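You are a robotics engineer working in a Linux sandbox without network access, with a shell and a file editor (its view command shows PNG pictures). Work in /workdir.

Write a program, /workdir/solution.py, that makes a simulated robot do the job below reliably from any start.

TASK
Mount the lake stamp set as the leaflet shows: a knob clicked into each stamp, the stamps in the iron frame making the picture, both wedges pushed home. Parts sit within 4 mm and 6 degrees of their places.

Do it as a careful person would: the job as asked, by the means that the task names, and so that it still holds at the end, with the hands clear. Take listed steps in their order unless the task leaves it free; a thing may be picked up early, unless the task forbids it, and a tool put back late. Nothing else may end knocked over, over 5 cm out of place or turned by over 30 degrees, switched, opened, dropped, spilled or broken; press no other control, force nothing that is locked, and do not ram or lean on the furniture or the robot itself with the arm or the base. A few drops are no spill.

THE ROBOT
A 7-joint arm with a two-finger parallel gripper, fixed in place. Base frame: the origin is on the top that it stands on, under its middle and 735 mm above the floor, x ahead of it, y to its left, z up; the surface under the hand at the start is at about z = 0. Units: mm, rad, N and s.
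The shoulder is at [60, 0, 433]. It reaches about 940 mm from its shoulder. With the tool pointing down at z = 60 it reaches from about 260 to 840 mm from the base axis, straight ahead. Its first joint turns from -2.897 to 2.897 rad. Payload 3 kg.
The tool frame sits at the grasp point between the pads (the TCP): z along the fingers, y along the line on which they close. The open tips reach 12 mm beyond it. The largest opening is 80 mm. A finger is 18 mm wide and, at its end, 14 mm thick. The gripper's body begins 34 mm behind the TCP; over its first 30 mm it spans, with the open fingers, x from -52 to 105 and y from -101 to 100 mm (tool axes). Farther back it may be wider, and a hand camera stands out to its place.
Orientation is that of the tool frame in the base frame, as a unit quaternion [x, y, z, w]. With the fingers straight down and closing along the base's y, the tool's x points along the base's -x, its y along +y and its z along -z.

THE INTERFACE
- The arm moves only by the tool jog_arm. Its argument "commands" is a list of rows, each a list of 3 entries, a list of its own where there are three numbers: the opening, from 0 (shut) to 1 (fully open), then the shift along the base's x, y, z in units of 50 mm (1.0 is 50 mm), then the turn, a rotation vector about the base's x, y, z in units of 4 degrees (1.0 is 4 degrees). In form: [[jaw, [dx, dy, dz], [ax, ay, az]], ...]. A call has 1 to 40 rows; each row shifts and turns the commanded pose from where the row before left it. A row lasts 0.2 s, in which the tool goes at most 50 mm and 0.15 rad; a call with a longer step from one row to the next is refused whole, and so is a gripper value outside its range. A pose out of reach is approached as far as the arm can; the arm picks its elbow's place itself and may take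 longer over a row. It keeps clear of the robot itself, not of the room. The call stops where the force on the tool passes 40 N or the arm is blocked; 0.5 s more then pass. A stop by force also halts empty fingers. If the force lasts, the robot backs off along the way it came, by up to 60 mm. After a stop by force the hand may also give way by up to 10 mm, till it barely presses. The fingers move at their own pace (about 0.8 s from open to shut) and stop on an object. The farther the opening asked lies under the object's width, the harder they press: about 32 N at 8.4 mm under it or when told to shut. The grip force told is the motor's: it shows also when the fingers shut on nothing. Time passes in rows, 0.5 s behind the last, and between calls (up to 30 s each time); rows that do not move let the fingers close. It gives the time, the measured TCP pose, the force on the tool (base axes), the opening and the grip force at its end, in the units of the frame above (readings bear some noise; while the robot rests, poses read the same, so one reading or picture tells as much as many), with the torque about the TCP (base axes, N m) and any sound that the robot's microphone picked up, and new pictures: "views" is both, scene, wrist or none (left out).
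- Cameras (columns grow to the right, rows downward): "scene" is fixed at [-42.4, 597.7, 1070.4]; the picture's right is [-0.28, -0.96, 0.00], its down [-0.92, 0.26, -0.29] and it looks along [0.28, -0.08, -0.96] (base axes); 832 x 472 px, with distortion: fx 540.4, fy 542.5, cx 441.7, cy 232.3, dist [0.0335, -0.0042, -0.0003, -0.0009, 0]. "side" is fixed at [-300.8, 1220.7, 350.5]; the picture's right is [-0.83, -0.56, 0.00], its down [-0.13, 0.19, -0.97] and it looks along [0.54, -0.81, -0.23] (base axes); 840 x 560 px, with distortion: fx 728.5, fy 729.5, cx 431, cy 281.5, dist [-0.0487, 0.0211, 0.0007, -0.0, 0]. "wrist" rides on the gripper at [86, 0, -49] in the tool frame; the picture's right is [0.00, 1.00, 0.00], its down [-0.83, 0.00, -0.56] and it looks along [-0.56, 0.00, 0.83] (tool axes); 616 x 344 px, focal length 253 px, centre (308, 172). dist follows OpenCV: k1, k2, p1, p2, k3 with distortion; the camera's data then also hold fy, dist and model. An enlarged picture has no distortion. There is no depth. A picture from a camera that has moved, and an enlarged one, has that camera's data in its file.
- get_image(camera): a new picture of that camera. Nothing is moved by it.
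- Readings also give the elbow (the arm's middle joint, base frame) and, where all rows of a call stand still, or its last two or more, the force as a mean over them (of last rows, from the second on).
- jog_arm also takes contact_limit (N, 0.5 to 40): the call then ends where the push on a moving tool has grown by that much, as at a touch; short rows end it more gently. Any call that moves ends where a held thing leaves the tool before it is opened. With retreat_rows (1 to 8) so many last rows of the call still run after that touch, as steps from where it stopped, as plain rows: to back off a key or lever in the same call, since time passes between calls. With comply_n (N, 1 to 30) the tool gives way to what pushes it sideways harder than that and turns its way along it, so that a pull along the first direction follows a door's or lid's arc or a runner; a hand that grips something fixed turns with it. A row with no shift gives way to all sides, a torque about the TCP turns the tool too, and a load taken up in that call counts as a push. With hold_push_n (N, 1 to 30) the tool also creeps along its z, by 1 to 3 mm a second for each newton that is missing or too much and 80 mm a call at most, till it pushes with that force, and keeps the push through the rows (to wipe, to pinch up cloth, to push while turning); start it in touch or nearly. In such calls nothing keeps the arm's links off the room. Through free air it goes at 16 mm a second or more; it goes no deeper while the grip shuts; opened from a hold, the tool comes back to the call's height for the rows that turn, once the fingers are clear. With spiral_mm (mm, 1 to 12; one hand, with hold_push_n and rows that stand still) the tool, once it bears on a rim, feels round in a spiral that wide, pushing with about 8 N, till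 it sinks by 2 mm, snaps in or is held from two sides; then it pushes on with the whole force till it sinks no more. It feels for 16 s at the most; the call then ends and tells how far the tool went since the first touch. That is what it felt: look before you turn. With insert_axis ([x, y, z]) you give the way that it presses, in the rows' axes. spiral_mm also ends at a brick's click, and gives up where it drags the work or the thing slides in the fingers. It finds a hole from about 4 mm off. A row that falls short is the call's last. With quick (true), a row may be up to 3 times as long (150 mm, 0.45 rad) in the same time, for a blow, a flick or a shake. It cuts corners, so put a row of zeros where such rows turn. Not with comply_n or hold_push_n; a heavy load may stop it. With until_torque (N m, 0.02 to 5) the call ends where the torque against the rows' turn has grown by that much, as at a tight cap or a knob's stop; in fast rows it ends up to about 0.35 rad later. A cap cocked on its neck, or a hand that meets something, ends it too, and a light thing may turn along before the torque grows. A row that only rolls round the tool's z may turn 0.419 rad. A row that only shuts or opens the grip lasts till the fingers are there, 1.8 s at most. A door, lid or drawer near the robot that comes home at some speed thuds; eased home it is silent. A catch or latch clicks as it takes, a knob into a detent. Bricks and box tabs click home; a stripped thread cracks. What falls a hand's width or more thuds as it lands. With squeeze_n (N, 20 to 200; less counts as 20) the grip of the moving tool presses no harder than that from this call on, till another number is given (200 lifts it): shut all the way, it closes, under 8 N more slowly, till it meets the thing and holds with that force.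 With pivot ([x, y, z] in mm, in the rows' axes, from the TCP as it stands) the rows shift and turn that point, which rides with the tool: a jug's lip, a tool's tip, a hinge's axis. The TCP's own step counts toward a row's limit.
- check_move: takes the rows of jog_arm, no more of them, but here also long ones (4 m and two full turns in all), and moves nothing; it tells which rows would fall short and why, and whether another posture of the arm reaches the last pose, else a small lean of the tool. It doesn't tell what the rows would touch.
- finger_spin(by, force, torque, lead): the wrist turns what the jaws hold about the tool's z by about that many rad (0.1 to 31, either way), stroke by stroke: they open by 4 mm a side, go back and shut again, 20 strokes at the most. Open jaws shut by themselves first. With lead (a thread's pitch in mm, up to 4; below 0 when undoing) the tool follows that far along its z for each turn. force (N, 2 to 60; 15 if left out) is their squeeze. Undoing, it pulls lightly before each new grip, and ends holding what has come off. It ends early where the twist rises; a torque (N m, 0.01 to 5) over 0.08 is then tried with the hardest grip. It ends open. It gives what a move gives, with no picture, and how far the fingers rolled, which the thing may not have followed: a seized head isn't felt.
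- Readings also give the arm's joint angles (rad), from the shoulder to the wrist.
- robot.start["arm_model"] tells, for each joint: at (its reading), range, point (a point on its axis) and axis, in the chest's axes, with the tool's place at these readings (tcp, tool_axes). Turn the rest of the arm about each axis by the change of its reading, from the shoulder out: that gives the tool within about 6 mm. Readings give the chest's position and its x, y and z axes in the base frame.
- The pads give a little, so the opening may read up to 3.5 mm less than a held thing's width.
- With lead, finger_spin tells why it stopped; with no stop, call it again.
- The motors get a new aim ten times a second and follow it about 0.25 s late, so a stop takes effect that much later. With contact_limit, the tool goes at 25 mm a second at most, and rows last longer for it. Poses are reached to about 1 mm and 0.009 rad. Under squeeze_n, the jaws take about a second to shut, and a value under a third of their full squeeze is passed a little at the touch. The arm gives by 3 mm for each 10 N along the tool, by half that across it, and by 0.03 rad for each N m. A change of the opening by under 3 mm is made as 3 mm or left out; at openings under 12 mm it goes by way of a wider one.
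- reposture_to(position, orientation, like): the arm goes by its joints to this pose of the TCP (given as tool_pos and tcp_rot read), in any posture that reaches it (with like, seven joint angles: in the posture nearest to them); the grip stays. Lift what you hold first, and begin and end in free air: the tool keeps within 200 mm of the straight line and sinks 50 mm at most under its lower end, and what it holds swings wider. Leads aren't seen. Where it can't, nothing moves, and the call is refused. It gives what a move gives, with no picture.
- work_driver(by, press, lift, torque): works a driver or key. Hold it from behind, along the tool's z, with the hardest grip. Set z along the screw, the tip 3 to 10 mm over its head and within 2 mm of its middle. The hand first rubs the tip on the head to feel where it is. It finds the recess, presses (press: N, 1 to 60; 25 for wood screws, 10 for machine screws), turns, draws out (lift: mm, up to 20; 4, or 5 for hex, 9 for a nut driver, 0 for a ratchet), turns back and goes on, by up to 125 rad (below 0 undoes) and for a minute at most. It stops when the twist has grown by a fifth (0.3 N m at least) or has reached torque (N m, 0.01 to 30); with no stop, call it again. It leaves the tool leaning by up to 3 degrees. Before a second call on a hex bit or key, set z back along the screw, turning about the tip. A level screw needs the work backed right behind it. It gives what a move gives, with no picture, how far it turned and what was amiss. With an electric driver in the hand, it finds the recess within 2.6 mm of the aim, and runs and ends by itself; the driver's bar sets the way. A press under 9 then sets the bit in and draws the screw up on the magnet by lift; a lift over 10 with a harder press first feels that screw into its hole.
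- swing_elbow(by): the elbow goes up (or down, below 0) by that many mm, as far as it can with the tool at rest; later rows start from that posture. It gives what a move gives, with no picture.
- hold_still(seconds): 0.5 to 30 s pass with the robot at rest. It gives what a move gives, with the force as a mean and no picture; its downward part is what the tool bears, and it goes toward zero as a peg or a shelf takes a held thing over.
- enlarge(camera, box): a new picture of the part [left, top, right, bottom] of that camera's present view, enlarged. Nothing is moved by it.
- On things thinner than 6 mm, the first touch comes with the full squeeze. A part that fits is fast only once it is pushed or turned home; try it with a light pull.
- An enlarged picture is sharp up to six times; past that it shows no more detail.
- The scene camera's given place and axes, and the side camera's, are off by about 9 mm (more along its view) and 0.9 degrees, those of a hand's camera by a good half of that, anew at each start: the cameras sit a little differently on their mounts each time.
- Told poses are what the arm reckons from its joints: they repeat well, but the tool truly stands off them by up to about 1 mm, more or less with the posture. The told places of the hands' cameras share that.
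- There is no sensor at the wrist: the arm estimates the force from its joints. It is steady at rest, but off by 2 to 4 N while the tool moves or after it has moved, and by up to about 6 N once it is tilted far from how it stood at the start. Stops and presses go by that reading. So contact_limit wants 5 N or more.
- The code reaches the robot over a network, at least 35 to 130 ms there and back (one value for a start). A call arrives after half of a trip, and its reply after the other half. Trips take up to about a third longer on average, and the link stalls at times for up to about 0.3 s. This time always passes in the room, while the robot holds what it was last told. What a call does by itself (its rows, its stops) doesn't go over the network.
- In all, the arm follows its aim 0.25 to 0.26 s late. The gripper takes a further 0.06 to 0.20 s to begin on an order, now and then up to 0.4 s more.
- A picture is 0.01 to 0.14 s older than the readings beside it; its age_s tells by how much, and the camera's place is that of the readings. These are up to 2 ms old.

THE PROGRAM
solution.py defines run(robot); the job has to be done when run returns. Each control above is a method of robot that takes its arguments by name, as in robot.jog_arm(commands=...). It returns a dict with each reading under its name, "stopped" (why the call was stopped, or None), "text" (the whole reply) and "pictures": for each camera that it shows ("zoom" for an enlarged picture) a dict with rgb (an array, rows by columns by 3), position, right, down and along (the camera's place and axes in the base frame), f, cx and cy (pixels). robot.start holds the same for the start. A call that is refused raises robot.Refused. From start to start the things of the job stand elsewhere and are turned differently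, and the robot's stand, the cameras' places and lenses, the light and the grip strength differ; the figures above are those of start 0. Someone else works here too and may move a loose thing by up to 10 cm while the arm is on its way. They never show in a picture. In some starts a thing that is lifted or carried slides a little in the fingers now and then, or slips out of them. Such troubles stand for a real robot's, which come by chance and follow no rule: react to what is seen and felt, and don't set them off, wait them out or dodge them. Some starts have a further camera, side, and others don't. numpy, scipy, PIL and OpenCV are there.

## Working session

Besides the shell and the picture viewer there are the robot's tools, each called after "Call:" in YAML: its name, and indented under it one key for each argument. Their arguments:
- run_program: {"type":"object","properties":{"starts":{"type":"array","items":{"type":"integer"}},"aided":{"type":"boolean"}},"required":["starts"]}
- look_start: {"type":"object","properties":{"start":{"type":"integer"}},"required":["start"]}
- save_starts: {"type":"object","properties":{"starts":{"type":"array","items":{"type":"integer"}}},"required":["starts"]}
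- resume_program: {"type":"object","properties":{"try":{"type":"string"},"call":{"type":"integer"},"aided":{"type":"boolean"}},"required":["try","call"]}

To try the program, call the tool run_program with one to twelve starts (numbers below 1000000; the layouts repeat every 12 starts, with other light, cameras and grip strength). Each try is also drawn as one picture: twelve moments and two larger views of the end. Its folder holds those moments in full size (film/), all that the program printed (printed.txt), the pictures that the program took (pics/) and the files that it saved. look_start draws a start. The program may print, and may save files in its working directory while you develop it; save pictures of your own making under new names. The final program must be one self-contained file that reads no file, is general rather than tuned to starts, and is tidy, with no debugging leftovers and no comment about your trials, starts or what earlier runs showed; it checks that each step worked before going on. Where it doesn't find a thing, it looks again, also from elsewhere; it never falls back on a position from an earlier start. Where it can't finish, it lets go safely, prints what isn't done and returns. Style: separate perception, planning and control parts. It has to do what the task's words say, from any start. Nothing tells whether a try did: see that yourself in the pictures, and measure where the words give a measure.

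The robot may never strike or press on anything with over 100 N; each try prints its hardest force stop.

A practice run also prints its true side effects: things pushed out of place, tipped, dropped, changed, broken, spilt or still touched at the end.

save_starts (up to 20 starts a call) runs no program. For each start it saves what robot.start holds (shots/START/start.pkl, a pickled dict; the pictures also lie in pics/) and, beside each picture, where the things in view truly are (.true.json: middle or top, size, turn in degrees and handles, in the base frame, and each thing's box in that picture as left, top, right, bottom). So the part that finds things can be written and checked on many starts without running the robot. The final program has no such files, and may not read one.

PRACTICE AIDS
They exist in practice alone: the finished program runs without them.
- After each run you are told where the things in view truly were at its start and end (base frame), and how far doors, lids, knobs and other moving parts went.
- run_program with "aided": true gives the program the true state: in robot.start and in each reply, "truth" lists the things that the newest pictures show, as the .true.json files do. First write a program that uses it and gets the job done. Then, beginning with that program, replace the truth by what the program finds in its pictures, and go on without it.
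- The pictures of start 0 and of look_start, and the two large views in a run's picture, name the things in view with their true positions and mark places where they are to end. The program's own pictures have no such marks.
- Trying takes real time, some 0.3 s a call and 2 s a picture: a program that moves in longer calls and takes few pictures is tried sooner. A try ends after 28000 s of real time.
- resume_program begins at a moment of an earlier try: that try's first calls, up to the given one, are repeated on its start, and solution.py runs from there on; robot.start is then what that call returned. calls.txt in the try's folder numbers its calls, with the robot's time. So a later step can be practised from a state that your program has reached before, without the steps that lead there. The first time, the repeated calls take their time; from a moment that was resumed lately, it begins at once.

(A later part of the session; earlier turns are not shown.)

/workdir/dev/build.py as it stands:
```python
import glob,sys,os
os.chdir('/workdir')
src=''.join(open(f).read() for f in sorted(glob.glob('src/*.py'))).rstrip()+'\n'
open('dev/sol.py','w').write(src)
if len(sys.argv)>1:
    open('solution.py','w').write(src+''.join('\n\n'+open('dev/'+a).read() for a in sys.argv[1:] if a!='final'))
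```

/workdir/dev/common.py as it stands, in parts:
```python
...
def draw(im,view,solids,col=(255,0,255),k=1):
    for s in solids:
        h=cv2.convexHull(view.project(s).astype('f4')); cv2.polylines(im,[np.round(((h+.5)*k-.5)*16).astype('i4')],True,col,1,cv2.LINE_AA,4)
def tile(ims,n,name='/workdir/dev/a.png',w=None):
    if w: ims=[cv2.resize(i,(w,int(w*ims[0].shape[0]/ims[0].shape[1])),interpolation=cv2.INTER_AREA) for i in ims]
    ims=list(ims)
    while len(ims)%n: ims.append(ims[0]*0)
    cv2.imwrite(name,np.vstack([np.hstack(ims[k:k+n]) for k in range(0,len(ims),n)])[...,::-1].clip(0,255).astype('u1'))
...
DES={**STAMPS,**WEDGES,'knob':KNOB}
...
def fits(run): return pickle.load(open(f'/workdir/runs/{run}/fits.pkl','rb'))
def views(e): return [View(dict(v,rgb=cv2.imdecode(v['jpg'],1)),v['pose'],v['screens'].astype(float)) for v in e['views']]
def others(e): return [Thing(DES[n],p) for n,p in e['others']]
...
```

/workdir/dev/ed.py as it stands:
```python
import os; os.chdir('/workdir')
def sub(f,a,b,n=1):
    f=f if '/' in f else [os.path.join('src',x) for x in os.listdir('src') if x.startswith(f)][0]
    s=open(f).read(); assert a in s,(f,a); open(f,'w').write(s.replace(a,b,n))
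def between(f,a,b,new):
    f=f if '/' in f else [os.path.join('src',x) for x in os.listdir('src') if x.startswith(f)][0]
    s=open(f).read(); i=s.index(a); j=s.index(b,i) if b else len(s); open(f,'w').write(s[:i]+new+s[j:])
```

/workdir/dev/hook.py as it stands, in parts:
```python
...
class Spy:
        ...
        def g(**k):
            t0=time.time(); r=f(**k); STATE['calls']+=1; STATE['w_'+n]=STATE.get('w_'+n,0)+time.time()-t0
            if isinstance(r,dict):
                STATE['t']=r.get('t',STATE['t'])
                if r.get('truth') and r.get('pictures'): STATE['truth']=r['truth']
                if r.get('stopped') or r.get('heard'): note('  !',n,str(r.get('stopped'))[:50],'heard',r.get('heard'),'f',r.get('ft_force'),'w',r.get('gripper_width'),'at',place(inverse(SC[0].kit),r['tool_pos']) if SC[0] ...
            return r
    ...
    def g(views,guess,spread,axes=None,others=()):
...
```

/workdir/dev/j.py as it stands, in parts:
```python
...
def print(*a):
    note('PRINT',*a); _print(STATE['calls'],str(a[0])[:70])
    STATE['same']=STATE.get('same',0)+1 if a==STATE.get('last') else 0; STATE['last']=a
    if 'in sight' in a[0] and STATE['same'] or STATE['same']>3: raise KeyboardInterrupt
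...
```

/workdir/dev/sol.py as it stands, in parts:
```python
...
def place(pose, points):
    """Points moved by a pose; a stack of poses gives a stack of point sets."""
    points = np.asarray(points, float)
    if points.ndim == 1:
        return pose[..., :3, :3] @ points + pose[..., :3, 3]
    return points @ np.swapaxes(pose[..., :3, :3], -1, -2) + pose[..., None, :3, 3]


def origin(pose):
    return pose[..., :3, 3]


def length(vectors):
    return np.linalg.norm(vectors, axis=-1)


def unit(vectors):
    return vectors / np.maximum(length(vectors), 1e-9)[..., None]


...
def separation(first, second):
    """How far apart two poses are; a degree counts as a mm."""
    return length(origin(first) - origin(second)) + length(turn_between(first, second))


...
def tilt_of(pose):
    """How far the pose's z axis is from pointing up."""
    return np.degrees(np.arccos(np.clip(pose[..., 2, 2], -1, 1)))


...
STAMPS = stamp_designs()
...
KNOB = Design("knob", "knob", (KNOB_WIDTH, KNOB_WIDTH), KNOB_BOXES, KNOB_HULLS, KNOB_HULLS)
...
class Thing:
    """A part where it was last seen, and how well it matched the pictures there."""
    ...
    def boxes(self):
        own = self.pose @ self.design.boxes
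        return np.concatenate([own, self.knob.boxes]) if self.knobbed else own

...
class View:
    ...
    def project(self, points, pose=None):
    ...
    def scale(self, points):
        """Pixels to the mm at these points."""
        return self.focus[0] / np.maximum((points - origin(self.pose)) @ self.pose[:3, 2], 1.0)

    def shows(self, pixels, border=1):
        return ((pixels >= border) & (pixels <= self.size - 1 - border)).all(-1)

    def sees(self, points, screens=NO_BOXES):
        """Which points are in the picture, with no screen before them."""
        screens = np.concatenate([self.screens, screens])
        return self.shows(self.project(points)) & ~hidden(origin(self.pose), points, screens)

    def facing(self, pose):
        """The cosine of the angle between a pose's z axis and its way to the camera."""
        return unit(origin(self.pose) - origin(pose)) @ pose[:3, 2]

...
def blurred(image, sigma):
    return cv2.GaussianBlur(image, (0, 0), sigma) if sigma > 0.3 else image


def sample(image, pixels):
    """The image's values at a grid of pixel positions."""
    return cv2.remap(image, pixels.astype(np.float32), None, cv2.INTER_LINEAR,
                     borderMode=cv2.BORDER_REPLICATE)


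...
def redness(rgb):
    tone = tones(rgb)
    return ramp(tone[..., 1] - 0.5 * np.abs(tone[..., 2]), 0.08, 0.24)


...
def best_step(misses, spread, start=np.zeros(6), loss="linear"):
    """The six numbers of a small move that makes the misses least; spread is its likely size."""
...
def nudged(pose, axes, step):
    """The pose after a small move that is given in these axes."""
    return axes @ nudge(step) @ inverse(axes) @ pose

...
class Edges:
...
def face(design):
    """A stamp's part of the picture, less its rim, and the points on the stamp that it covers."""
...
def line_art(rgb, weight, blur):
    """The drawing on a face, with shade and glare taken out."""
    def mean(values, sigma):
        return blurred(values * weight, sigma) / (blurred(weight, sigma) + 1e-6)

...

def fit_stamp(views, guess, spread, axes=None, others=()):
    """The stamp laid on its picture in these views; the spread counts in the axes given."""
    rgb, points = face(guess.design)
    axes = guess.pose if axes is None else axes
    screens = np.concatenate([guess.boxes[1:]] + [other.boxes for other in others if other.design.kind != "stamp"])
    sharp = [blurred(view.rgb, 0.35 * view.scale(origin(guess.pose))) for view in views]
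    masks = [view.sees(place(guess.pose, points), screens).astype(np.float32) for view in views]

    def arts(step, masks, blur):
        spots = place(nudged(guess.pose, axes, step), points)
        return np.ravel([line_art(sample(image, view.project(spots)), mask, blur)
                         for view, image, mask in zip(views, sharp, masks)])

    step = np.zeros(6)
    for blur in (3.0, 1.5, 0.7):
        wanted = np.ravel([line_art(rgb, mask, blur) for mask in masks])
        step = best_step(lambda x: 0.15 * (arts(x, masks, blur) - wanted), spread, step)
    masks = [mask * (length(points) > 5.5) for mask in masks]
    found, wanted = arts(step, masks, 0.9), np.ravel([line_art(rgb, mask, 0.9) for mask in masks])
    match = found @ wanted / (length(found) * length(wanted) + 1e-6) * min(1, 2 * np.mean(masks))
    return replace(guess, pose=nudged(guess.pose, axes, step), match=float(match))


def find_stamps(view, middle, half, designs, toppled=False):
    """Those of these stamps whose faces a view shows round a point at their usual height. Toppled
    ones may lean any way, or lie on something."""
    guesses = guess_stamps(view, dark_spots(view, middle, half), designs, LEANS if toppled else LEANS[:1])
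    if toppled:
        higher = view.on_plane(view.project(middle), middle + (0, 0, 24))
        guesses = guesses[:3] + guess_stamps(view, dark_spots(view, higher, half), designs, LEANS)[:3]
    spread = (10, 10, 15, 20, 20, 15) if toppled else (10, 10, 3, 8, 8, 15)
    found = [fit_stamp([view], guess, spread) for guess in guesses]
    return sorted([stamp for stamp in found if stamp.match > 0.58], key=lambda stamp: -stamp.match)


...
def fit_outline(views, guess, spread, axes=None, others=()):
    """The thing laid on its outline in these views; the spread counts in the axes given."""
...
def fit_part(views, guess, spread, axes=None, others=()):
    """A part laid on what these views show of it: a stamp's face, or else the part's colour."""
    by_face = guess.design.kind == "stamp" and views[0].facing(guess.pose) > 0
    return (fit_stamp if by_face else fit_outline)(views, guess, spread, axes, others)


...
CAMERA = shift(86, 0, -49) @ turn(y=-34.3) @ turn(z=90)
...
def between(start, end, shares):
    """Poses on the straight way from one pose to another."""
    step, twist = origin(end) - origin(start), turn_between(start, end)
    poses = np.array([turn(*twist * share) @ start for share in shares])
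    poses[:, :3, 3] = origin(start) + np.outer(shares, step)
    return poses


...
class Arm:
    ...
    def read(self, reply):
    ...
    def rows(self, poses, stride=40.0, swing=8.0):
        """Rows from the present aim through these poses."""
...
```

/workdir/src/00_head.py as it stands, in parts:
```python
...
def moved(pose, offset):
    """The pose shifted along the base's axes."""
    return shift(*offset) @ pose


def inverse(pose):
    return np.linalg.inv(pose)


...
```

View /workdir/dev/a.png

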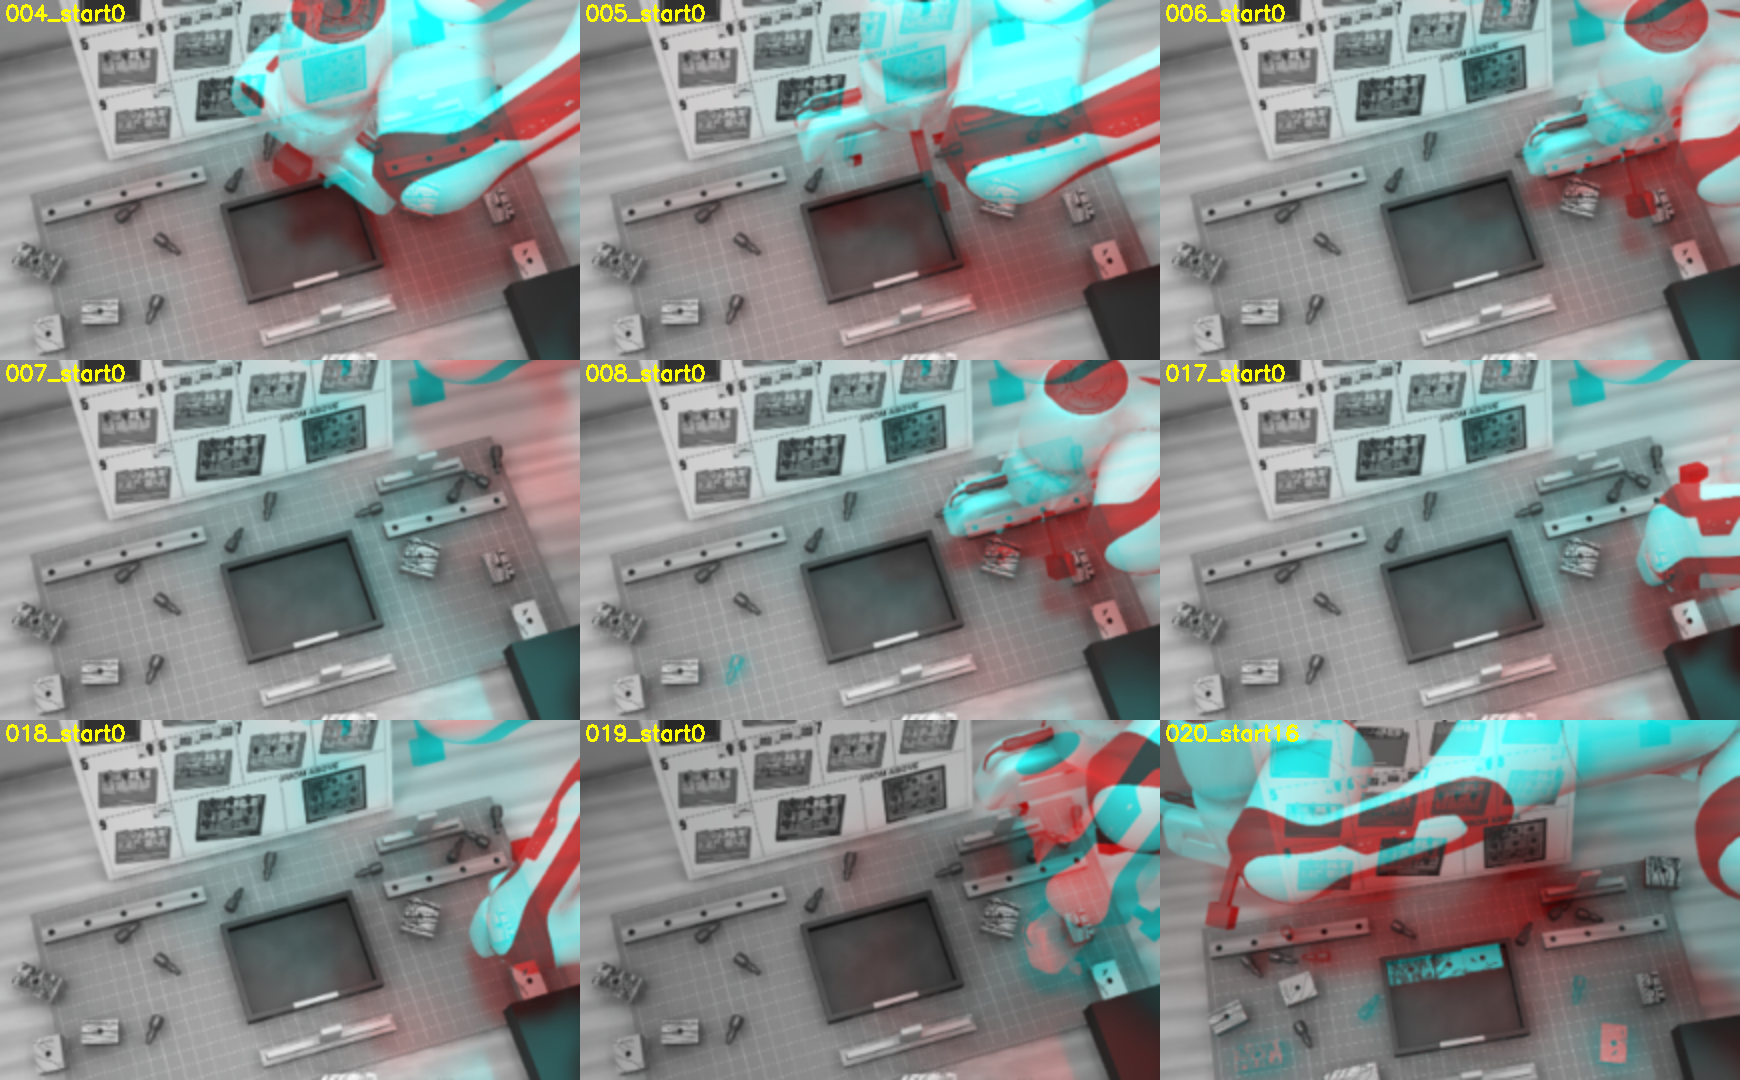

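```bash
cd /workdir; cat dev/e5.py | cut -c1-200 | head -40; for r in 006 008; do echo == $r; cut -c1-220 runs/${r}_start0/printed.txt | tail -22; done
```

```text
def run(robot):
    Z=[0,0,0]
    def j(rows,**k):
        r=robot.jog_arm(commands=rows,**k); print(r['t'],r['tool_pos'],r['ft_force'],r['gripper_width'],r.get('heard'),r['stopped'],[l for l in r['text'].split('\n') if l.split(':')[0] not in r][:3]);
    print(robot.start['tool_pos'])
    j([[0,[0,0,.1],Z]]); j([[0,[0.03,0.03,0],Z]])
    j([[0,Z,Z]]*5,hold_push_n=15,spiral_mm=4,insert_axis=[0,0,-1])
    j([[0,Z,Z]]*2)
    j([[0,Z,Z]]*5,hold_push_n=28,insert_axis=[0,0,-1],spiral_mm=1)
    j([[0,Z,Z]]*2)
    j([[0.4,Z,Z]]*2)
    r=j([[0.4,[0,0,.3],Z]]*4,views='wrist')
    print([t for t in r['truth'] if 'knob' in t['name']][:1])
== 006
go [311.9 259.   67. ] err [ 0.8 -0.1  0.2] [ 0.   -0.23 -0.23] F [1.1, -0.2, -1.0] w 0.0 25.2 stop None t 27.7 
go [311.9 259.   67. ] err [0.1 0.5 0.3] [-0.11 -0.11  0.46] F [1.3, -0.8, -1.3] w 0.0 24.6 stop None t 28.5 
go [311.9 259.   59. ] err [-0.3  0.2 -0.4] [ 0.11  0.34 -0.11] F [-0.8, 0.1, -0.5] w 0.0 24.3 stop None t 30.6 
[] ['chest position', 'chest axes', 'truth', 'pictures']
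go [311.9 259.   56. ] err [-0.3 -0.1  0.4] [-0.11 -0.11 -0.11] F [0.2, -0.3, -1.1] w 0.0 25.2 stop None t 32.0 
[] ['chest position', 'chest axes', 'truth', 'pictures']
go [311.9 259.   54. ] err [-0.1 -0.6 -0.3] [-0.11 -0.11 -0.11] F [0.5, -1.0, -0.3] w 0.0 24.8 stop None t 33.3 
[] ['chest position', 'chest axes', 'truth', 'pictures']
go [311.9 259.   52. ] err [ 0.1  0.8 -0.5] [0.46 0.11 0.34] F [0.8, -0.1, -1.6] w 0.0 24.9 stop None t 34.5 
[] ['chest position', 'chest axes', 'truth', 'pictures']
go [311.9 259.   50. ] err [-0.2 -0.2  0.5] [-0.11  0.34 -0.23] F [0.6, 0.1, -0.2] w 0.0 24.5 stop None t 35.7 
[] ['chest position', 'chest axes', 'truth', 'pictures']
go [311.9 259.   48. ] err [0.2 0.2 0.1] [-0.23 -0.23 -0.23] F [-0.2, 0.2, -0.5] w 0.0 25.3 stop None t 37.0 
[] ['chest position', 'chest axes', 'truth', 'pictures']
go [311.9 259.   46. ] err [-0.1 -0.2 -0.2] [ 0.34 -0.46  0.23] F [0.8, -0.1, -0.7] w 0.0 25.0 stop None t 38.4 
[] ['chest position', 'chest axes', 'truth', 'pictures']
go [311.9 259.   44. ] err [-0.2 -0.5 -0.3] [-0.11  0.34  0.34] F [0.6, 0.1, -1.0] w 0.0 25.0 stop None t 39.6 
[] ['chest position', 'chest axes', 'truth', 'pictures']
go [311.9 259.   71. ] err [ 0.1 -0.3  0.4] [ 0.    0.11 -0.34] F [-0.4, 0.9, -1.3] w 0.0 24.9 stop None t 40.5 
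go [311.9 259.   53. ] err [ 0.6  0.4 -0.3] [ 0.    0.11 -0.23] F [0.1, 0.2, -0.9] w 0.0 25.4 stop None t 42.0 
go [312.5 259.4  52.7] err [0.1 0.1 0.2] [-0.   -0.34  0.34] F [-0.2, -0.4, -0.9] w 32.0 0.0 stop None t 43.6 
go [311.9 259.  146. ] err [-0.1 -0.5  0. ] [0.23 0.   0.23] F [0.0, -0.7, -0.8] w 32.0 0.1 stop None t 44.8 
== 008
go [358.49 278.06  58.02] err [-0.09 -1.36 -1.02] [-0.02 -0.09 -0.11] F [0.8, -0.2, -0.8] w 15.7 31.6 stop None t 24.0 {}
go [358.49 278.06  45.02] err [ 0.41 -1.36 -0.92] [ 0.07 -0.22 -0.07] F [3.5, -0.9, -1.2] w 15.7 32.2 stop None t 25.7 {}
go [358.49 278.06  45.02] err [-0.49 -0.96 -0.92] [ 0.07 -0.22 -0.07] F [2.2, -1.8, -1.7] w 31.7 0.0 stop None t 27.2 {}
go [358.49 278.06 114.02] err [-0.09 -0.76 -0.72] [ 0.08 -0.11 -0.08] F [1.5, -1.8, -0.7] w 31.7 0.0 stop None t 28.2 {}
go [364.7 275.8  79. ] err [ 0.  -1.2 -1. ] [-0.11 -0.23 -0.11] F [0.5, -0.4, -1.1] w 31.7 0.1 stop None t 30.1 {}
go [364.7 275.8  45. ] err [-0.2 -1.  -0.3] [-0.11 -0.23 -0.11] F [0.8, 1.1, -1.1] w 31.7 0.1 stop None t 32.2 {}
go [364.7 275.8  45. ] err [-0.2 -1.  -0.2] [-0.11 -0.23 -0.11] F [0.8, 1.2, -0.9] w 15.9 31.5 stop None t 34.2 {}
go [364.7 275.8  89. ] err [-0.9 -0.8  0.2] [-0.11 -0.23 -0.11] F [0.8, 0.5, -0.3] w 15.9 32.0 stop None t 35.2 {}
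go [311.8 258.6  67. ] err [ 0.  -0.9 -1. ] [-0.11 -0.23 -0.11] F [-0.1, 0.1, -1.5] w 15.9 31.9 stop None t 36.1 {}
go [311.8 258.6  67. ] err [-0.1 -1.3 -0.9] [-0.11 -0.23 -0.11] F [-0.4, 0.6, -1.2] w 15.9 31.7 stop None t 36.9 {}
go [311.8 258.6  59. ] err [-0.2 -1.1 -0.8] [-0.11 -0.23 -0.11] F [0.9, 0.6, 0.3] w 15.9 31.8 stop None t 38.9 {}
go [311.8 258.6  56. ] err [ 0.  -1.2 -0.6] [-0.11 -0.23 -0.11] F [0.3, 0.9, -0.8] w 15.9 31.8 stop None t 40.2 {}
go [311.8 258.6  54. ] err [ 0.  -1.1 -0.1] [-0.11 -0.23 -0.11] F [-0.5, 0.0, -0.3] w 15.9 31.7 stop None t 41.4 {}
go [311.8 258.6  52. ] err [ 0.1 -0.9  1.6] [-0.11 -0.23 -0.11] F [-0.6, -0.6, 4.2] w 15.9 32.0 stop None t 42.6 {}
go [311.8 258.6  50. ] err [ 0.7 -0.4  3.3] [-0.11 -0.23 -0.11] F [-1.0, -1.5, 8.3] w 15.9 32.4 stop None t 43.7 {}
go [311.8 258.6  48. ] err [ 0.1 -0.4  3.4] [-0.11 -0.23 -0.11] F [-1.3, -2.1, 10.1] w 15.9 31.9 stop None t 44.9 {}
go [311.8 258.6  46. ] err [ 0.6 -0.5  4.1] [ 0.   -0.23  0.  ] F [-1.4, -0.6, 12.0] w 15.9 31.8 stop None t 46.1 {'heard': 'snap'}
go [311.8 258.6  44. ] err [ 0.3 -0.4  5.2] [ 0.11 -0.34 -0.11] F [0.5, -1.0, 16.0] w 15.9 31.9 stop None t 47.2 {}
go [311.8 258.6  71. ] err [-0.6 -0.8 -0.6] [-0.11 -0.23 -0.11] F [0.8, 0.4, -0.8] w 15.9 31.6 stop None t 48.2 {}
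go [311.8 258.6  53. ] err [ 0.  -1.  -0.6] [-0.11 -0.23 -0.11] F [0.5, 0.3, -1.0] w 15.9 31.5 stop None t 49.7 {}
go [311.8 258.6  53. ] err [ 0.1 -1.  -0.5] [-0.11 -0.23 -0.11] F [0.5, 0.2, -0.6] w 31.9 0.0 stop None t 51.1 {}
go [311.8 258.6 146. ] err [-0.7 -1.2 -0.9] [-0.11 -0.23 -0.11] F [0.8, 0.9, -1.1] w 31.9 0.1 stop None t 52.2 {}
```

```bash
cd /workdir; grep -n "FIXTURES\|FRAME_WALLS\|FRAME_ROOM\|\.home\|follow" src/*.py dev/j.py dev/common.py | cut -c1-170; cat src/20_view* | sed -n 1,140p
```

```text
src/10_kit.py:16:FRAME_WALLS = [slab(side * 89.25, 0, 10, 142.5, FRAME_TOP) for side in (-1, 1)] + \
src/10_kit.py:18:FRAME_ROOM = slab(0, 0, *FRAME_OUTER, 80)
src/10_kit.py:20:FIXTURES = np.array([*FRAME_WALLS, *RACKS, *WEDGE_STANDS, ROOM_WALL])
src/21_frame.py:151:def follow_frame(views, kit):
src/30_scene.py:18:        return np.concatenate([ROBOT_STAND, self.kit @ FIXTURES, [leaflet @ LEAFLET]])
src/30_scene.py:56:    def follow(self, kit):
src/30_scene.py:96:        pose, home = inverse(self.kit) @ thing.pose, thing.design.home
src/30_scene.py:110:        room = np.array([self.kit @ FRAME_ROOM @ np.diag([0.97, 0.97, 1, 1])])
src/44_grasps.py:256:        half, home = np.array(design.size) / 2, origin(design.home)[:2]
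src/44_grasps.py:261:                across, behind = origin(other.design.home)[:2] - home
src/44_grasps.py:270:        pose = self.scene.kit @ shift(*self.free_corner(design)) @ design.home
src/44_grasps.py:277:        return [(self.scene.kit @ design.home @ turn(z=yaw), 0.0) for yaw in (0, 180)]
src/44_grasps.py:299:        room = clearance(areas, np.concatenate([self.scene.obstacles(), [kit @ FRAME_ROOM]]), 50)
src/60_control.py:77:    def can_follow(self, poses):
src/62_pilot.py:22:                if arm.can_follow([*route, *onward]):
src/62_pilot.py:33:            if is_clear(np.array([start, goal]), self.body, self.scene.obstacles()) and self.arm.can_follow([goal]):
src/64_eyes.py:93:        kit = follow_frame(views, scene.kit)
src/64_eyes.py:95:            scene.follow(kit)
src/66_hand.py:138:        floor = place(self.scene.kit, origin(stamp.design.home))[2]
dev/j.py:15:_f=follow_frame
dev/j.py:16:def follow_frame(v,k):
dev/j.py:17:    r=_f(v,k); note('  follow',None if r is None else (origin(inverse(k)@r),turn_between(k,r)[2].round(2))); return r

# ======================================================================================
# Perception: pictures
# ======================================================================================

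class View:
    """A picture with its camera's pose (x right, y down, z along), as told unless one is given.

    Its screens are boxes round the things that may hide what lies behind them.
    """

    def __init__(self, picture, pose=None, screens=NO_BOXES):
        self.rgb, self.screens = np.asarray(picture["rgb"], np.float32), screens
        if pose is None:
            axes = np.column_stack([picture[name] for name in ("right", "down", "along")])
            pose = shift(*picture["position"])
            pose[:3, :3] = Rotation.from_matrix(axes).as_matrix()
        self.pose = pose
        self.focus = np.array([picture["f"], picture.get("fy", picture["f"])])
        self.centre = np.array([picture["cx"], picture["cy"]]) - 0.5
        self.radial = picture.get("dist", (0, 0))[:2]
        self.size = np.array(self.rgb.shape[1::-1])

    def project(self, points, pose=None):
        pose = self.pose if pose is None else pose
        local = (points - origin(pose)) @ pose[:3, :3]
        flat = local[..., :2] / np.maximum(local[..., 2:], 1.0)
        if any(self.radial):
            square = np.minimum((flat ** 2).sum(-1, keepdims=True), 2.0)
            flat = flat * (1 + square * (self.radial[0] + square * self.radial[1]))
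        return self.centre + self.focus * flat

    def scale(self, points):
        """Pixels to the mm at these points."""
        return self.focus[0] / np.maximum((points - origin(self.pose)) @ self.pose[:3, 2], 1.0)

    def shows(self, pixels, border=1):
        return ((pixels >= border) & (pixels <= self.size - 1 - border)).all(-1)

    def sees(self, points, screens=NO_BOXES):
        """Which points are in the picture, with no screen before them."""
        screens = np.concatenate([self.screens, screens])
        return self.shows(self.project(points)) & ~hidden(origin(self.pose), points, screens)

    def facing(self, pose):
        """The cosine of the angle between a pose's z axis and its way to the camera."""
        return unit(origin(self.pose) - origin(pose)) @ pose[:3, 2]

    def rays(self, pixels):
        return ((pixels - self.centre) / self.focus) @ self.pose[:3, :2].T + self.pose[:3, 2]

    def on_plane(self, pixels, point, normal=(0, 0, 1)):
        """Where the rays of these pixels meet a plane."""
        rays = self.rays(pixels)
        reach = (point - origin(self.pose)) @ normal / (rays @ normal + 1e-9)
        return origin(self.pose) + rays * np.clip(reach, 0, 3000)[..., None]

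    def plan(self, middle, half, step):
        """The picture as from straight above, round a point and at its height.

        Gives the colours, which of them the picture holds, and the points that they belong to.
        """
        ticks = np.arange(-half, half + step / 2, step)
        points = middle + np.stack([*np.meshgrid(ticks, ticks), np.zeros((len(ticks),) * 2)], -1)
        pixels = self.project(points)
        sharp = blurred(self.rgb, 0.4 * step * min(self.scale(middle), self.focus[0] / 150))
        return sample(sharp, pixels), self.sees(points), points


def hidden(eye, points, screens):
    """Which points have one of these boxes between them and the eye."""
    covered = np.zeros(points.shape[:-1], bool)
    for into in inverse(screens):
        start = place(into, eye)
        rays = place(into, points) - start + 1e-9
        first, second = (-1 - start) / rays, (1 - start) / rays
        enter, leave = np.minimum(first, second).max(-1), np.maximum(first, second).min(-1)
        covered |= (enter < leave) & (enter < 1) & (leave > 0)
    return covered


def blurred(image, sigma):
    return cv2.GaussianBlur(image, (0, 0), sigma) if sigma > 0.3 else image


def sample(image, pixels):
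    """The image's values at a grid of pixel positions."""
    return cv2.remap(image, pixels.astype(np.float32), None, cv2.INTER_LINEAR,
                     borderMode=cv2.BORDER_REPLICATE)


def tones(rgb):
    """Log brightness, log red to green and log green to blue; light shifts the first alone."""
    red, green, blue = np.moveaxis(np.log(rgb + 6), -1, 0)
    return np.stack([np.log(rgb.mean(-1) + 6), red - green, green - blue], -1)


def ramp(values, low, high):
    return np.clip((values - low) / (high - low), 0, 1).astype(np.float32)


def redness(rgb):
    tone = tones(rgb)
    return ramp(tone[..., 1] - 0.5 * np.abs(tone[..., 2]), 0.08, 0.24)


def yellowness(rgb):
    tone = tones(rgb)
    return ramp(tone[..., 2] - 1.3 * np.abs(tone[..., 1] - 0.1), 0.35, 0.75)


def greyness(rgb):
    tone = tones(rgb)
    return ramp(tone[..., 1] + tone[..., 2], 0.3, 0.12) * ramp(rgb.mean(-1), 190, 140)


def peaks(image, apart, count):
    """Rows and columns of the highest local maxima above zero."""
    rows, columns = np.nonzero((image >= cv2.dilate(image, np.ones((apart, apart)))) & (image > 0))
    best = np.argsort(-image[rows, columns])[:count]
    return rows[best], columns[best]


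def best_step(misses, spread, start=np.zeros(6), loss="linear"):
    """The six numbers of a small move that makes the misses least; spread is its likely size."""
    def residuals(step):
        return np.concatenate([misses(step), step / spread])

    def slopes(step):
        here = residuals(step)
        return np.column_stack([(residuals(step + 0.1 * axis) - here) / 0.1 for axis in np.eye(6)])

    return least_squares(residuals, start, slopes, loss=loss, max_nfev=10, xtol=1e-3).x


def nudged(pose, axes, step):
    """The pose after a small move that is given in these axes."""
    return axes @ nudge(step) @ inverse(axes) @ pose
```

```bash
cd /workdir/dev; cp sol.py sol_old.py; cat > _e.py <<'E'
from ed import *
between('22_','def fit_stamp(','def find_stamps(','''def fit_stamp(views, guess, spread, axes=None, others=(), slack=0):
    """The stamp laid on its picture in these views; the spread counts in the axes given. Stripes
    match at many places, so a poor fit starts anew from the best shift within the slack."""
    rgb, points = face(guess.design)
    axes = guess.pose if axes is None else axes
    screens = np.concatenate([guess.boxes[1:]] + [other.boxes for other in others if other.design.kind != "stamp"])
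    sharp = [blurred(view.rgb, 0.35 * view.scale(origin(guess.pose))) for view in views]
    masks = [view.sees(place(guess.pose, points), screens).astype(np.float32) for view in views]
    solid = [mask * (length(points) > 5.5) for mask in masks]
    drawing = np.ravel([line_art(rgb, mask, 0.9) for mask in solid])

    def arts(step, masks, blur):
        spots = place(nudged(guess.pose, axes, step), points)
        return np.ravel([line_art(sample(image, view.project(spots)), mask, blur)
                         for view, image, mask in zip(views, sharp, masks)])

    def match(step):
        return float(unit(arts(step, solid, 0.9)) @ unit(drawing) * min(1, 2 * np.mean(solid)))

    def refined(step, blurs):
        for blur in blurs:
            wanted = np.ravel([line_art(rgb, mask, blur) for mask in masks])
            step = best_step(lambda x: 0.15 * (arts(x, masks, blur) - wanted), spread, step)
        return step

    step = refined(np.zeros(6), (3.0, 1.5, 0.7))
    if slack and match(step) < 0.88:
        ticks = np.arange(-slack, slack + 1, 1.5)
        start = max((np.array([x, y, 0, 0, 0, 0]) for x in ticks for y in ticks), key=match)
        step = max(step, refined(start, (1.0, 0.7)), key=match)
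    return replace(guess, pose=nudged(guess.pose, axes, step), match=match(step))


''')
sub('24_','''    by_face = guess.design.kind == "stamp" and views[0].facing(guess.pose) > 0
    return (fit_stamp if by_face else fit_outline)(views, guess, spread, axes, others)
''','''    if guess.design.kind == "stamp" and views[0].facing(guess.pose) > 0:
        return fit_stamp(views, guess, spread, axes, others, slack=7.5 if spread[0] > 1 else 0)
    return fit_outline(views, guess, spread, axes, others)
''')
E
python3 _e.py; python3 build.py; cat > t.py <<'E'
from common import *
import collections
n=0;t0=time.time()
for run in sys.argv[1:]:
    F=fits(run); kn=set()
    for i,e in enumerate(F):
        if e['name'] not in STAMPS or e['match']>=0.88 or e['who']=='check_held' or e['truth'] is None: continue
        V=views(e); g=Thing(DES[e['name']],e['guess'])
        # knobbed if red stands over the hole
        p=V[0].project(place(e['pose'],(0,0,24))); 
        g.knobbed=bool(V[0].shows(p) and redness(V[0].rgb[int(p[1])-3:int(p[1])+4,int(p[0])-3:int(p[0])+4]).mean()>.7)
        r=fit_part(V,g,e['spread'],e['axes'],others(e)); old=Thing(g.design,e['pose']); n+=1
        if separation(r.pose,old.pose)>1.5: print(run,i,e['who'],e['name'],g.knobbed,'m %.2f -> %.2f'%(e['match'],r.match),'err',(old.middle-e['truth']['centre']).round(1),(r.middle-e['truth']['centre']).round(1),'tilt %.0f -> %.0f (%s)'%(tilt_of(old.pose),tilt_of(r.pose),e['truth']['tilt']),flush=True)
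print(n,time.time()-t0)
E
(python3 t.py 026_start27 026_start24 026_start25 026_start26 > t1.txt &  python3 t.py 026_start31 026_start32 026_start28 026_start34 > t2.txt; wait); cat t1.txt t2.txt | cut -c5-150
```

```text
start27 223 inspect bay True m 0.80 -> 0.88 err [2.  0.1 0.2] [ 1.3 -0.3  0.6] tilt 9 -> 5 (0)
start27 224 settled bay True m 0.62 -> 0.89 err [1.  0.  0.5] [ 0.4 -0.1  0.5] tilt 0 -> 0 (0)
start27 227 inspect bay True m 0.37 -> 0.88 err [ 3.9 -0.5  8.2] [0.9 0.3 1. ] tilt 10 -> 3 (0)
start27 228 settled bay True m -0.22 -> 0.88 err [4.9 0.  0.5] [0.4 0.5 0.5] tilt 0 -> 0 (0)
start27 244 check bay True m 0.24 -> 0.91 err [2.2 1.3 1.2] [0.2 1.1 1.2] tilt 0 -> 0 (0)
start27 245 inspect bay True m 0.23 -> 0.91 err [ 5.5 -0.4  4.7] [0.8 0.3 0.1] tilt 11 -> 2 (0)
start27 246 settled bay True m -0.13 -> 0.88 err [6.8 2.8 0.5] [0.6 0.3 0.5] tilt 0 -> 0 (0)
start27 256 check bay True m 0.28 -> 0.91 err [1.8 1.  1.2] [-0.1  1.   1.2] tilt 0 -> 0 (0)
start27 257 inspect bay True m 0.73 -> 0.95 err [4.7 2.8 5.2] [1.  0.6 0.8] tilt 13 -> 2 (0)
start27 258 settled bay True m 0.17 -> 0.26 err [4.4 3.4 0.5] [11.4 -3.5  0.5] tilt 0 -> 0 (0)
start27 270 settled bay True m 0.18 -> 0.92 err [3.  3.  0.5] [0.8 0.8 0.5] tilt 0 -> 0 (0)
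start27 281 inspect bay False m 0.61 -> 0.52 err [5.1 3.5 4.7] [5.6 3.1 5.8] tilt 17 -> 18 (0)
start27 282 settled bay True m 0.49 -> 0.90 err [2.1 4.8 0.5] [0.7 0.6 0.5] tilt 0 -> 0 (0)
start24 31 settled treetop False m 0.22 -> 0.26 err [-0.   2.5 -4. ] [ 0.   1.5 -4. ] tilt 0 -> 0 (9)
start24 151 inspect bird True m 0.79 -> 0.79 err [ 0.5  1.4 -0.4] [0.6 0.8 0.3] tilt 2 -> 2 (0)
start25 83 check trunk False m 0.20 -> 0.24 err [18.2 26.1  0.7] [14.  22.2  0.7] tilt 0 -> 0 (0)
start25 84 inspect trunk False m 0.10 -> 0.25 err [19.5 24.2  4.6] [14.6 22.5  0.3] tilt 7 -> 3 (0)
start25 138 inspect shore False m 0.86 -> 0.86 err [ 0.4 -0.6 -0. ] [ 0.1 -0.4 -0.2] tilt 4 -> 2 (0)
start26 238 inspect bay True m 0.87 -> 0.90 err [1.  0.3 0.1] [0.6 0.4 0.3] tilt 5 -> 3 (0)
81.72209239006042
start31 22 inspect bay False m 0.87 -> 0.90 err [0.1 0.7 1.5] [-0.4  0.7  1.5] tilt 6 -> 3 (0)
start31 64 inspect cloud False m 0.09 -> 0.20 err [32.1  2.  13.1] [24.   3.2 15.9] tilt 101 -> 103 (0)
start31 94 review_frame bird True m 0.21 -> 0.27 err [19.5  6.2  0.6] [19.7  7.   0.6] tilt 1 -> 1 (0)
start31 95 inspect bird True m 0.22 -> 0.16 err [17.1  8.  -1.7] [15.4  3.9  0.1] tilt 11 -> 7 (0)
start31 96 settled bird False m 0.20 -> 0.22 err [19.4  7.7  1.8] [19.6  6.6  1.8] tilt 0 -> 0 (0)
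start31 103 inspect bird False m 0.40 -> 0.94 err [ 3.9  3.6 -0.4] [0.2 0.6 1.3] tilt 11 -> 1 (0)
start31 121 inspect bird False m -0.04 -> 0.92 err [7.7 0.8 2.2] [-0.8  0.3  0.8] tilt 4 -> 1 (0)
start31 122 settled bird False m 0.28 -> 0.29 err [-8.6 -2.4  9.3] [-7.  -2.5  9.3] tilt 90 -> 90 (0)
start31 154 review_frame bird False m 0.01 -> 0.89 err [ 8.3 10.   0.1] [-0.3  1.   0.1] tilt 1 -> 1 (0)
start31 155 inspect bird False m 0.10 -> 0.94 err [ 8.9 11.6 -1.7] [-0.9  1.   0.1] tilt 15 -> 1 (0)
start31 177 inspect trunk False m 0.10 -> 0.12 err [12.9  0.2  4. ] [12.   0.2  0.3] tilt 3 -> 7 (0)
start31 338 review_frame hillside True m 0.03 -> 0.06 err [14.1 10.9  1.8] [6.7 8.4 1.8] tilt 0 -> 0 (0)
start31 339 review_frame peak False m -0.04 -> 0.93 err [1.8 6.7 0.6] [-0.3  0.8  0.6] tilt 0 -> 0 (0)
start31 340 inspect hillside True m 0.02 -> 0.10 err [11.9 11.5  1. ] [8.6 8.1 1.6] tilt 11 -> 4 (0)
start31 341 settled hillside True m 0.06 -> 0.10 err [10.3 10.1  1.8] [18.1 19.   1.8] tilt 0 -> 0 (0)
start31 342 inspect peak False m 0.26 -> 0.95 err [1.9 4.3 0.9] [-0.3  1.1  0.4] tilt 21 -> 1 (0)
start32 25 inspect ripple False m 0.87 -> 0.88 err [0.4 1.  1.3] [0.3 0.8 1. ] tilt 6 -> 5 (0)
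start32 84 inspect hillside False m 0.04 -> 0.15 err [-28.9 -61.8  -0.7] [-26.8 -58.   -0.7] tilt 1 -> 5 (0)
start32 85 settled hillside False m 0.02 -> 0.15 err [-29.2 -61.3   0.4] [-26.2 -58.1   0.4] tilt 0 -> 0 (0)
start32 197 inspect ripple True m 0.64 -> 0.90 err [-0.5  1.5 -2.1] [-0.4 -0.1  0. ] tilt 4 -> 2 (0)
start32 235 inspect ripple True m 0.76 -> 0.88 err [ 0.9  1.4 -1.3] [ 0.2  0.9 -0.6] tilt 6 -> 3 (0)
94.68730354309082
```

```bash
cd /workdir/dev; cat > t.py <<'E'
import sys,re,glob
import numpy as np
A={'s':[],'c':[]}
for d in sorted(glob.glob('/workdir/runs/02[56]*')):
    if d.endswith('31'): continue
    L=open(d+'/notes.txt').read().split('\n'); out=[];cur=None
    for l in L:
        w=l.split()
        if len(w)<3: continue
        if w[2] in('stand','click_knob'): cur=[w[2][0],w[0],[]]; out.append(cur)
        elif w[2] in('grip','=====','press','lay_down'): cur=None
        elif cur and w[2]=='feel' and '->' in l: cur[2].append(float(w[4]))
    for k,c,v in out:
        if len(v)>1 or v and v[0]>3: print(d[14:],k,c,v)
        elif v: A[k].append(v[0])
for k in A: print(k,len(A[k]),np.percentile(A[k],[5,50,95]))
E
python3 t.py
```

```text
025_start0 s 969 [10.7, 10.7, 10.9, 11.2, 10.8, 1.1]
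025_start0 s 1023 [11.5, 0.5]
025_start0 s 1064 [10.8, 10.6, 10.7, 10.9, 10.8, 0.8]
025_start0 s 1153 [10.8, 10.6, 11.1, 10.7, 10.9, 0.5]
025_start0 s 1207 [9.8, 1.0]
025_start2 c 381 [10.8, 11.0, 2.5]
025_start4 c 272 [10.0, 9.7, 1.0]
025_start4 c 374 [9.0, 8.1, 0.5]
025_start4 c 566 [4.0]
025_start5 c 315 [10.0, 9.7, 9.2, 8.7, 8.2, 6.6]
025_start5 s 337 [6.2, 6.2, 6.1, 6.3, 6.1, 6.1, 5.6]
025_start5 c 403 [7.6, 7.3, 0.3]
025_start5 s 519 [5.9, 0.5]
025_start6 c 631 [4.4]
025_start6 s 1071 [10.5, 10.5, 10.8, 10.6, 10.7, 0.8]
025_start7 c 337 [9.9, 9.8, 1.2]
025_start8 c 359 [10.5, 10.5, 1.7]
025_start8 c 398 [11.1, 11.1, 2.2]
025_start8 s 530 [7.2, 8.8, 1.0]
025_start8 s 816 [8.1, 8.8, 0.3]
025_start8 s 878 [8.0, 9.1, 0.4]
026_start24 s 960 [8.3, 9.3, 1.3]
026_start25 s 940 [8.9, 0.7]
026_start26 s 384 [8.3, 9.3, 0.6]
026_start26 c 596 [7.6, 0.8]
026_start29 c 818 [10.8, 9.8, 1.0]
026_start29 c 937 [10.2, 8.8, 1.4]
026_start30 s 540 [4.2]
026_start32 c 574 [10.2, 10.3, 10.3, 1.5]
026_start32 s 1105 [10.5, 10.6, 10.4, 10.5, 10.6, 10.5, 10.2]
026_start34 s 629 [9.3, 9.3, 7.1, 9.3, 9.2, 9.4, 0.7]
026_start34 c 958 [8.0, 7.7, 9.7, 9.5, 9.7, 0.9]
s 156 [0.2   0.7   1.125]
c 150 [0.9 1.5 2.4]
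```

```bash
cd /workdir/dev; cat > t.py <<'E'
from common import *
K=[];S=[];N=[]
for d in sorted(glob.glob('/workdir/runs/02[56]*')):
    F=fits(d[14:]); rows=[]
    for a,b in zip(F,F[1:]):
        if a['who']=='check' and a['name']=='knob' and tilt_of(a['pose'])<5 and b['who']=='check' and b['name'] in STAMPS and a['truth'] and b['truth']:
            r=[]
            for e in (a,b):
                R=(e['views'][0]['pose']@inverse(CAMERA))[:3,:3]; t=Thing(DES[e['name']],e['pose']); g=Thing(DES[e['name']],e['guess'])
                r+=list(((t.middle-e['truth']['centre'])@R)[:2])+list(((g.middle-e['truth']['centre'])@R)[:2])
            if abs(np.array(r)).max()<5: rows.append(r)
    if rows:
        r=np.array(rows); N+=rows; print(d[14:],len(r),'knob',r[:,:2].mean(0),'prior',r[:,2:4].mean(0),'stamp',r[:,4:6].mean(0),'net x',(r[:,4]-r[:,0]).round(1))
r=np.array(N); print(r.mean(0),r.std(0)); n=r[:,4]-r[:,0]; print(n.mean(),n.std()); n=r[:,4]-r[:,2]; print(n.mean(),n.std())
E
python3 t.py
```

```text
025_start0 5 knob [ 0.81 -0.25] prior [-0.19 -0.44] stamp [ 0.13 -0.07] net x [-1.  -1.4 -0.9  0.6 -0.7]
025_start2 5 knob [0.59 0.02] prior [-0.11  0.33] stamp [ 0.01 -0.16] net x [-0.1 -1.   0.1 -0.4 -1.5]
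025_start4 3 knob [ 0.84 -0.28] prior [-0.47 -0.42] stamp [ 0.23 -0.17] net x [-1.6  0.1 -0.4]
025_start5 7 knob [0.99 0.16] prior [ 0.27 -0.22] stamp [0.09 0.33] net x [-2.  -0.6 -1.7 -1.2  0.6 -1.  -0.4]
025_start6 5 knob [1.29 0.05] prior [ 0.36 -0.01] stamp [ 0.07 -0.08] net x [ 0.1 -1.2 -1.8 -1.5 -1.8]
025_start7 3 knob [ 0.89 -0.4 ] prior [ 0.36 -0.41] stamp [0.1 0.2] net x [-0.9 -0.6 -1. ]
025_start8 5 knob [ 1.46 -0.56] prior [-0.08 -0.37] stamp [0.2  0.24] net x [-1.2 -1.5 -1.5 -1.7 -0.4]
025_start9 5 knob [1.08 0.44] prior [0.13 0.19] stamp [-0.08 -0.25] net x [-0.5 -0.7 -1.6 -2.8 -0.1]
026_start24 5 knob [1.44 0.45] prior [0.39 0.02] stamp [-0.21  0.33] net x [-2.2 -2.3 -0.1 -1.2 -2.5]
026_start25 5 knob [1.26 0.34] prior [ 0.17 -0.05] stamp [0.32 0.1 ] net x [-1.  -0.6 -1.5 -0.8 -0.8]
026_start26 5 knob [ 1.09 -0.06] prior [0.11 0.01] stamp [ 0.31 -0.05] net x [-1.  -0.6 -0.1 -1.9 -0.3]
026_start27 5 knob [ 0.74 -0.28] prior [ 0.19 -0.01] stamp [0.16 0.03] net x [-0.4 -0.8 -0.7 -0.3 -0.8]
026_start28 5 knob [ 1.26 -0.01] prior [0.22 0.06] stamp [0.46 0.36] net x [-1.4 -0.2 -0.6 -1.  -0.8]
026_start29 5 knob [ 2.02 -0.2 ] prior [ 1.05 -0.28] stamp [ 0.48 -0.35] net x [-1.9 -1.1 -1.  -1.7 -1.9]
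026_start30 5 knob [1.67 1.03] prior [0.22 0.53] stamp [0.81 0.33] net x [-0.7  0.2 -1.4 -1.  -1.4]
026_start31 6 knob [ 1.15 -0.29] prior [ 1.08 -0.95] stamp [0.44 0.14] net x [-0.1  0.5 -1.5 -2.  -0.6 -0.7]
026_start32 5 knob [ 0.94 -0.23] prior [ 0.61 -0.41] stamp [ 0.58 -0.05] net x [-0.3 -0.2 -0.2 -0.7 -0.4]
026_start33 5 knob [ 0.55 -0.08] prior [-0.47 -0.5 ] stamp [0.57 0.07] net x [-0.2  0.3  0.3 -0.5  0.1]
026_start34 5 knob [1.28 0.13] prior [0.68 0.08] stamp [0.75 0.25] net x [-1.3  0.3 -1.2  0.3 -0.7]
026_start35 5 knob [2.22 0.06] prior [ 0.89 -0.43] stamp [ 0.15 -0.61] net x [-2.2 -2.1 -1.1 -2.6 -2.3]
[ 1.19  0.02  0.29 -0.16  0.28  0.04 -0.02  0.03] [0.63 0.51 0.75 0.66 0.49 0.52 0.65 0.87]
-0.9056254784285986 0.7687582135653181
-0.009472794843620366 0.8330021715577257
```

```bash
cd /workdir/dev; cat > t.py <<'E'
from common import *
ims=[]
for run in ('026_start35','026_start29','026_start33'):
    F=[e for e in fits(run) if e['who']=='check' and e['name']=='knob' and tilt_of(e['pose'])<5 and e['truth']][:2]
    for e in F:
        v=views(e)[0]; t=Thing(KNOB,e['pose']); tp=moved(e['pose'],np.r_[(e['truth']['centre']-t.middle)[:2],0]); c=v.project(t.middle).astype(int)
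        a=cv2.resize(v.rgb,None,fx=3,fy=3,interpolation=cv2.INTER_CUBIC).clip(0,255).astype('u1'); b=cv2.resize(np.dstack([redness(v.rgb)*255]*3),None,fx=3,fy=3).astype('u1')
        for im in (a,b):
            draw(im,v,t.hulls,(0,255,255),3); draw(im,v,Thing(KNOB,tp).hulls,(0,255,0),3); ims.append(im[max(0,3*c[1]-260):,3*c[0]-150:][:420,:300])
tile([cv2.resize(i,(300,420)) for i in ims],6)
E
python3 t.py
```

```text
(no output)
```

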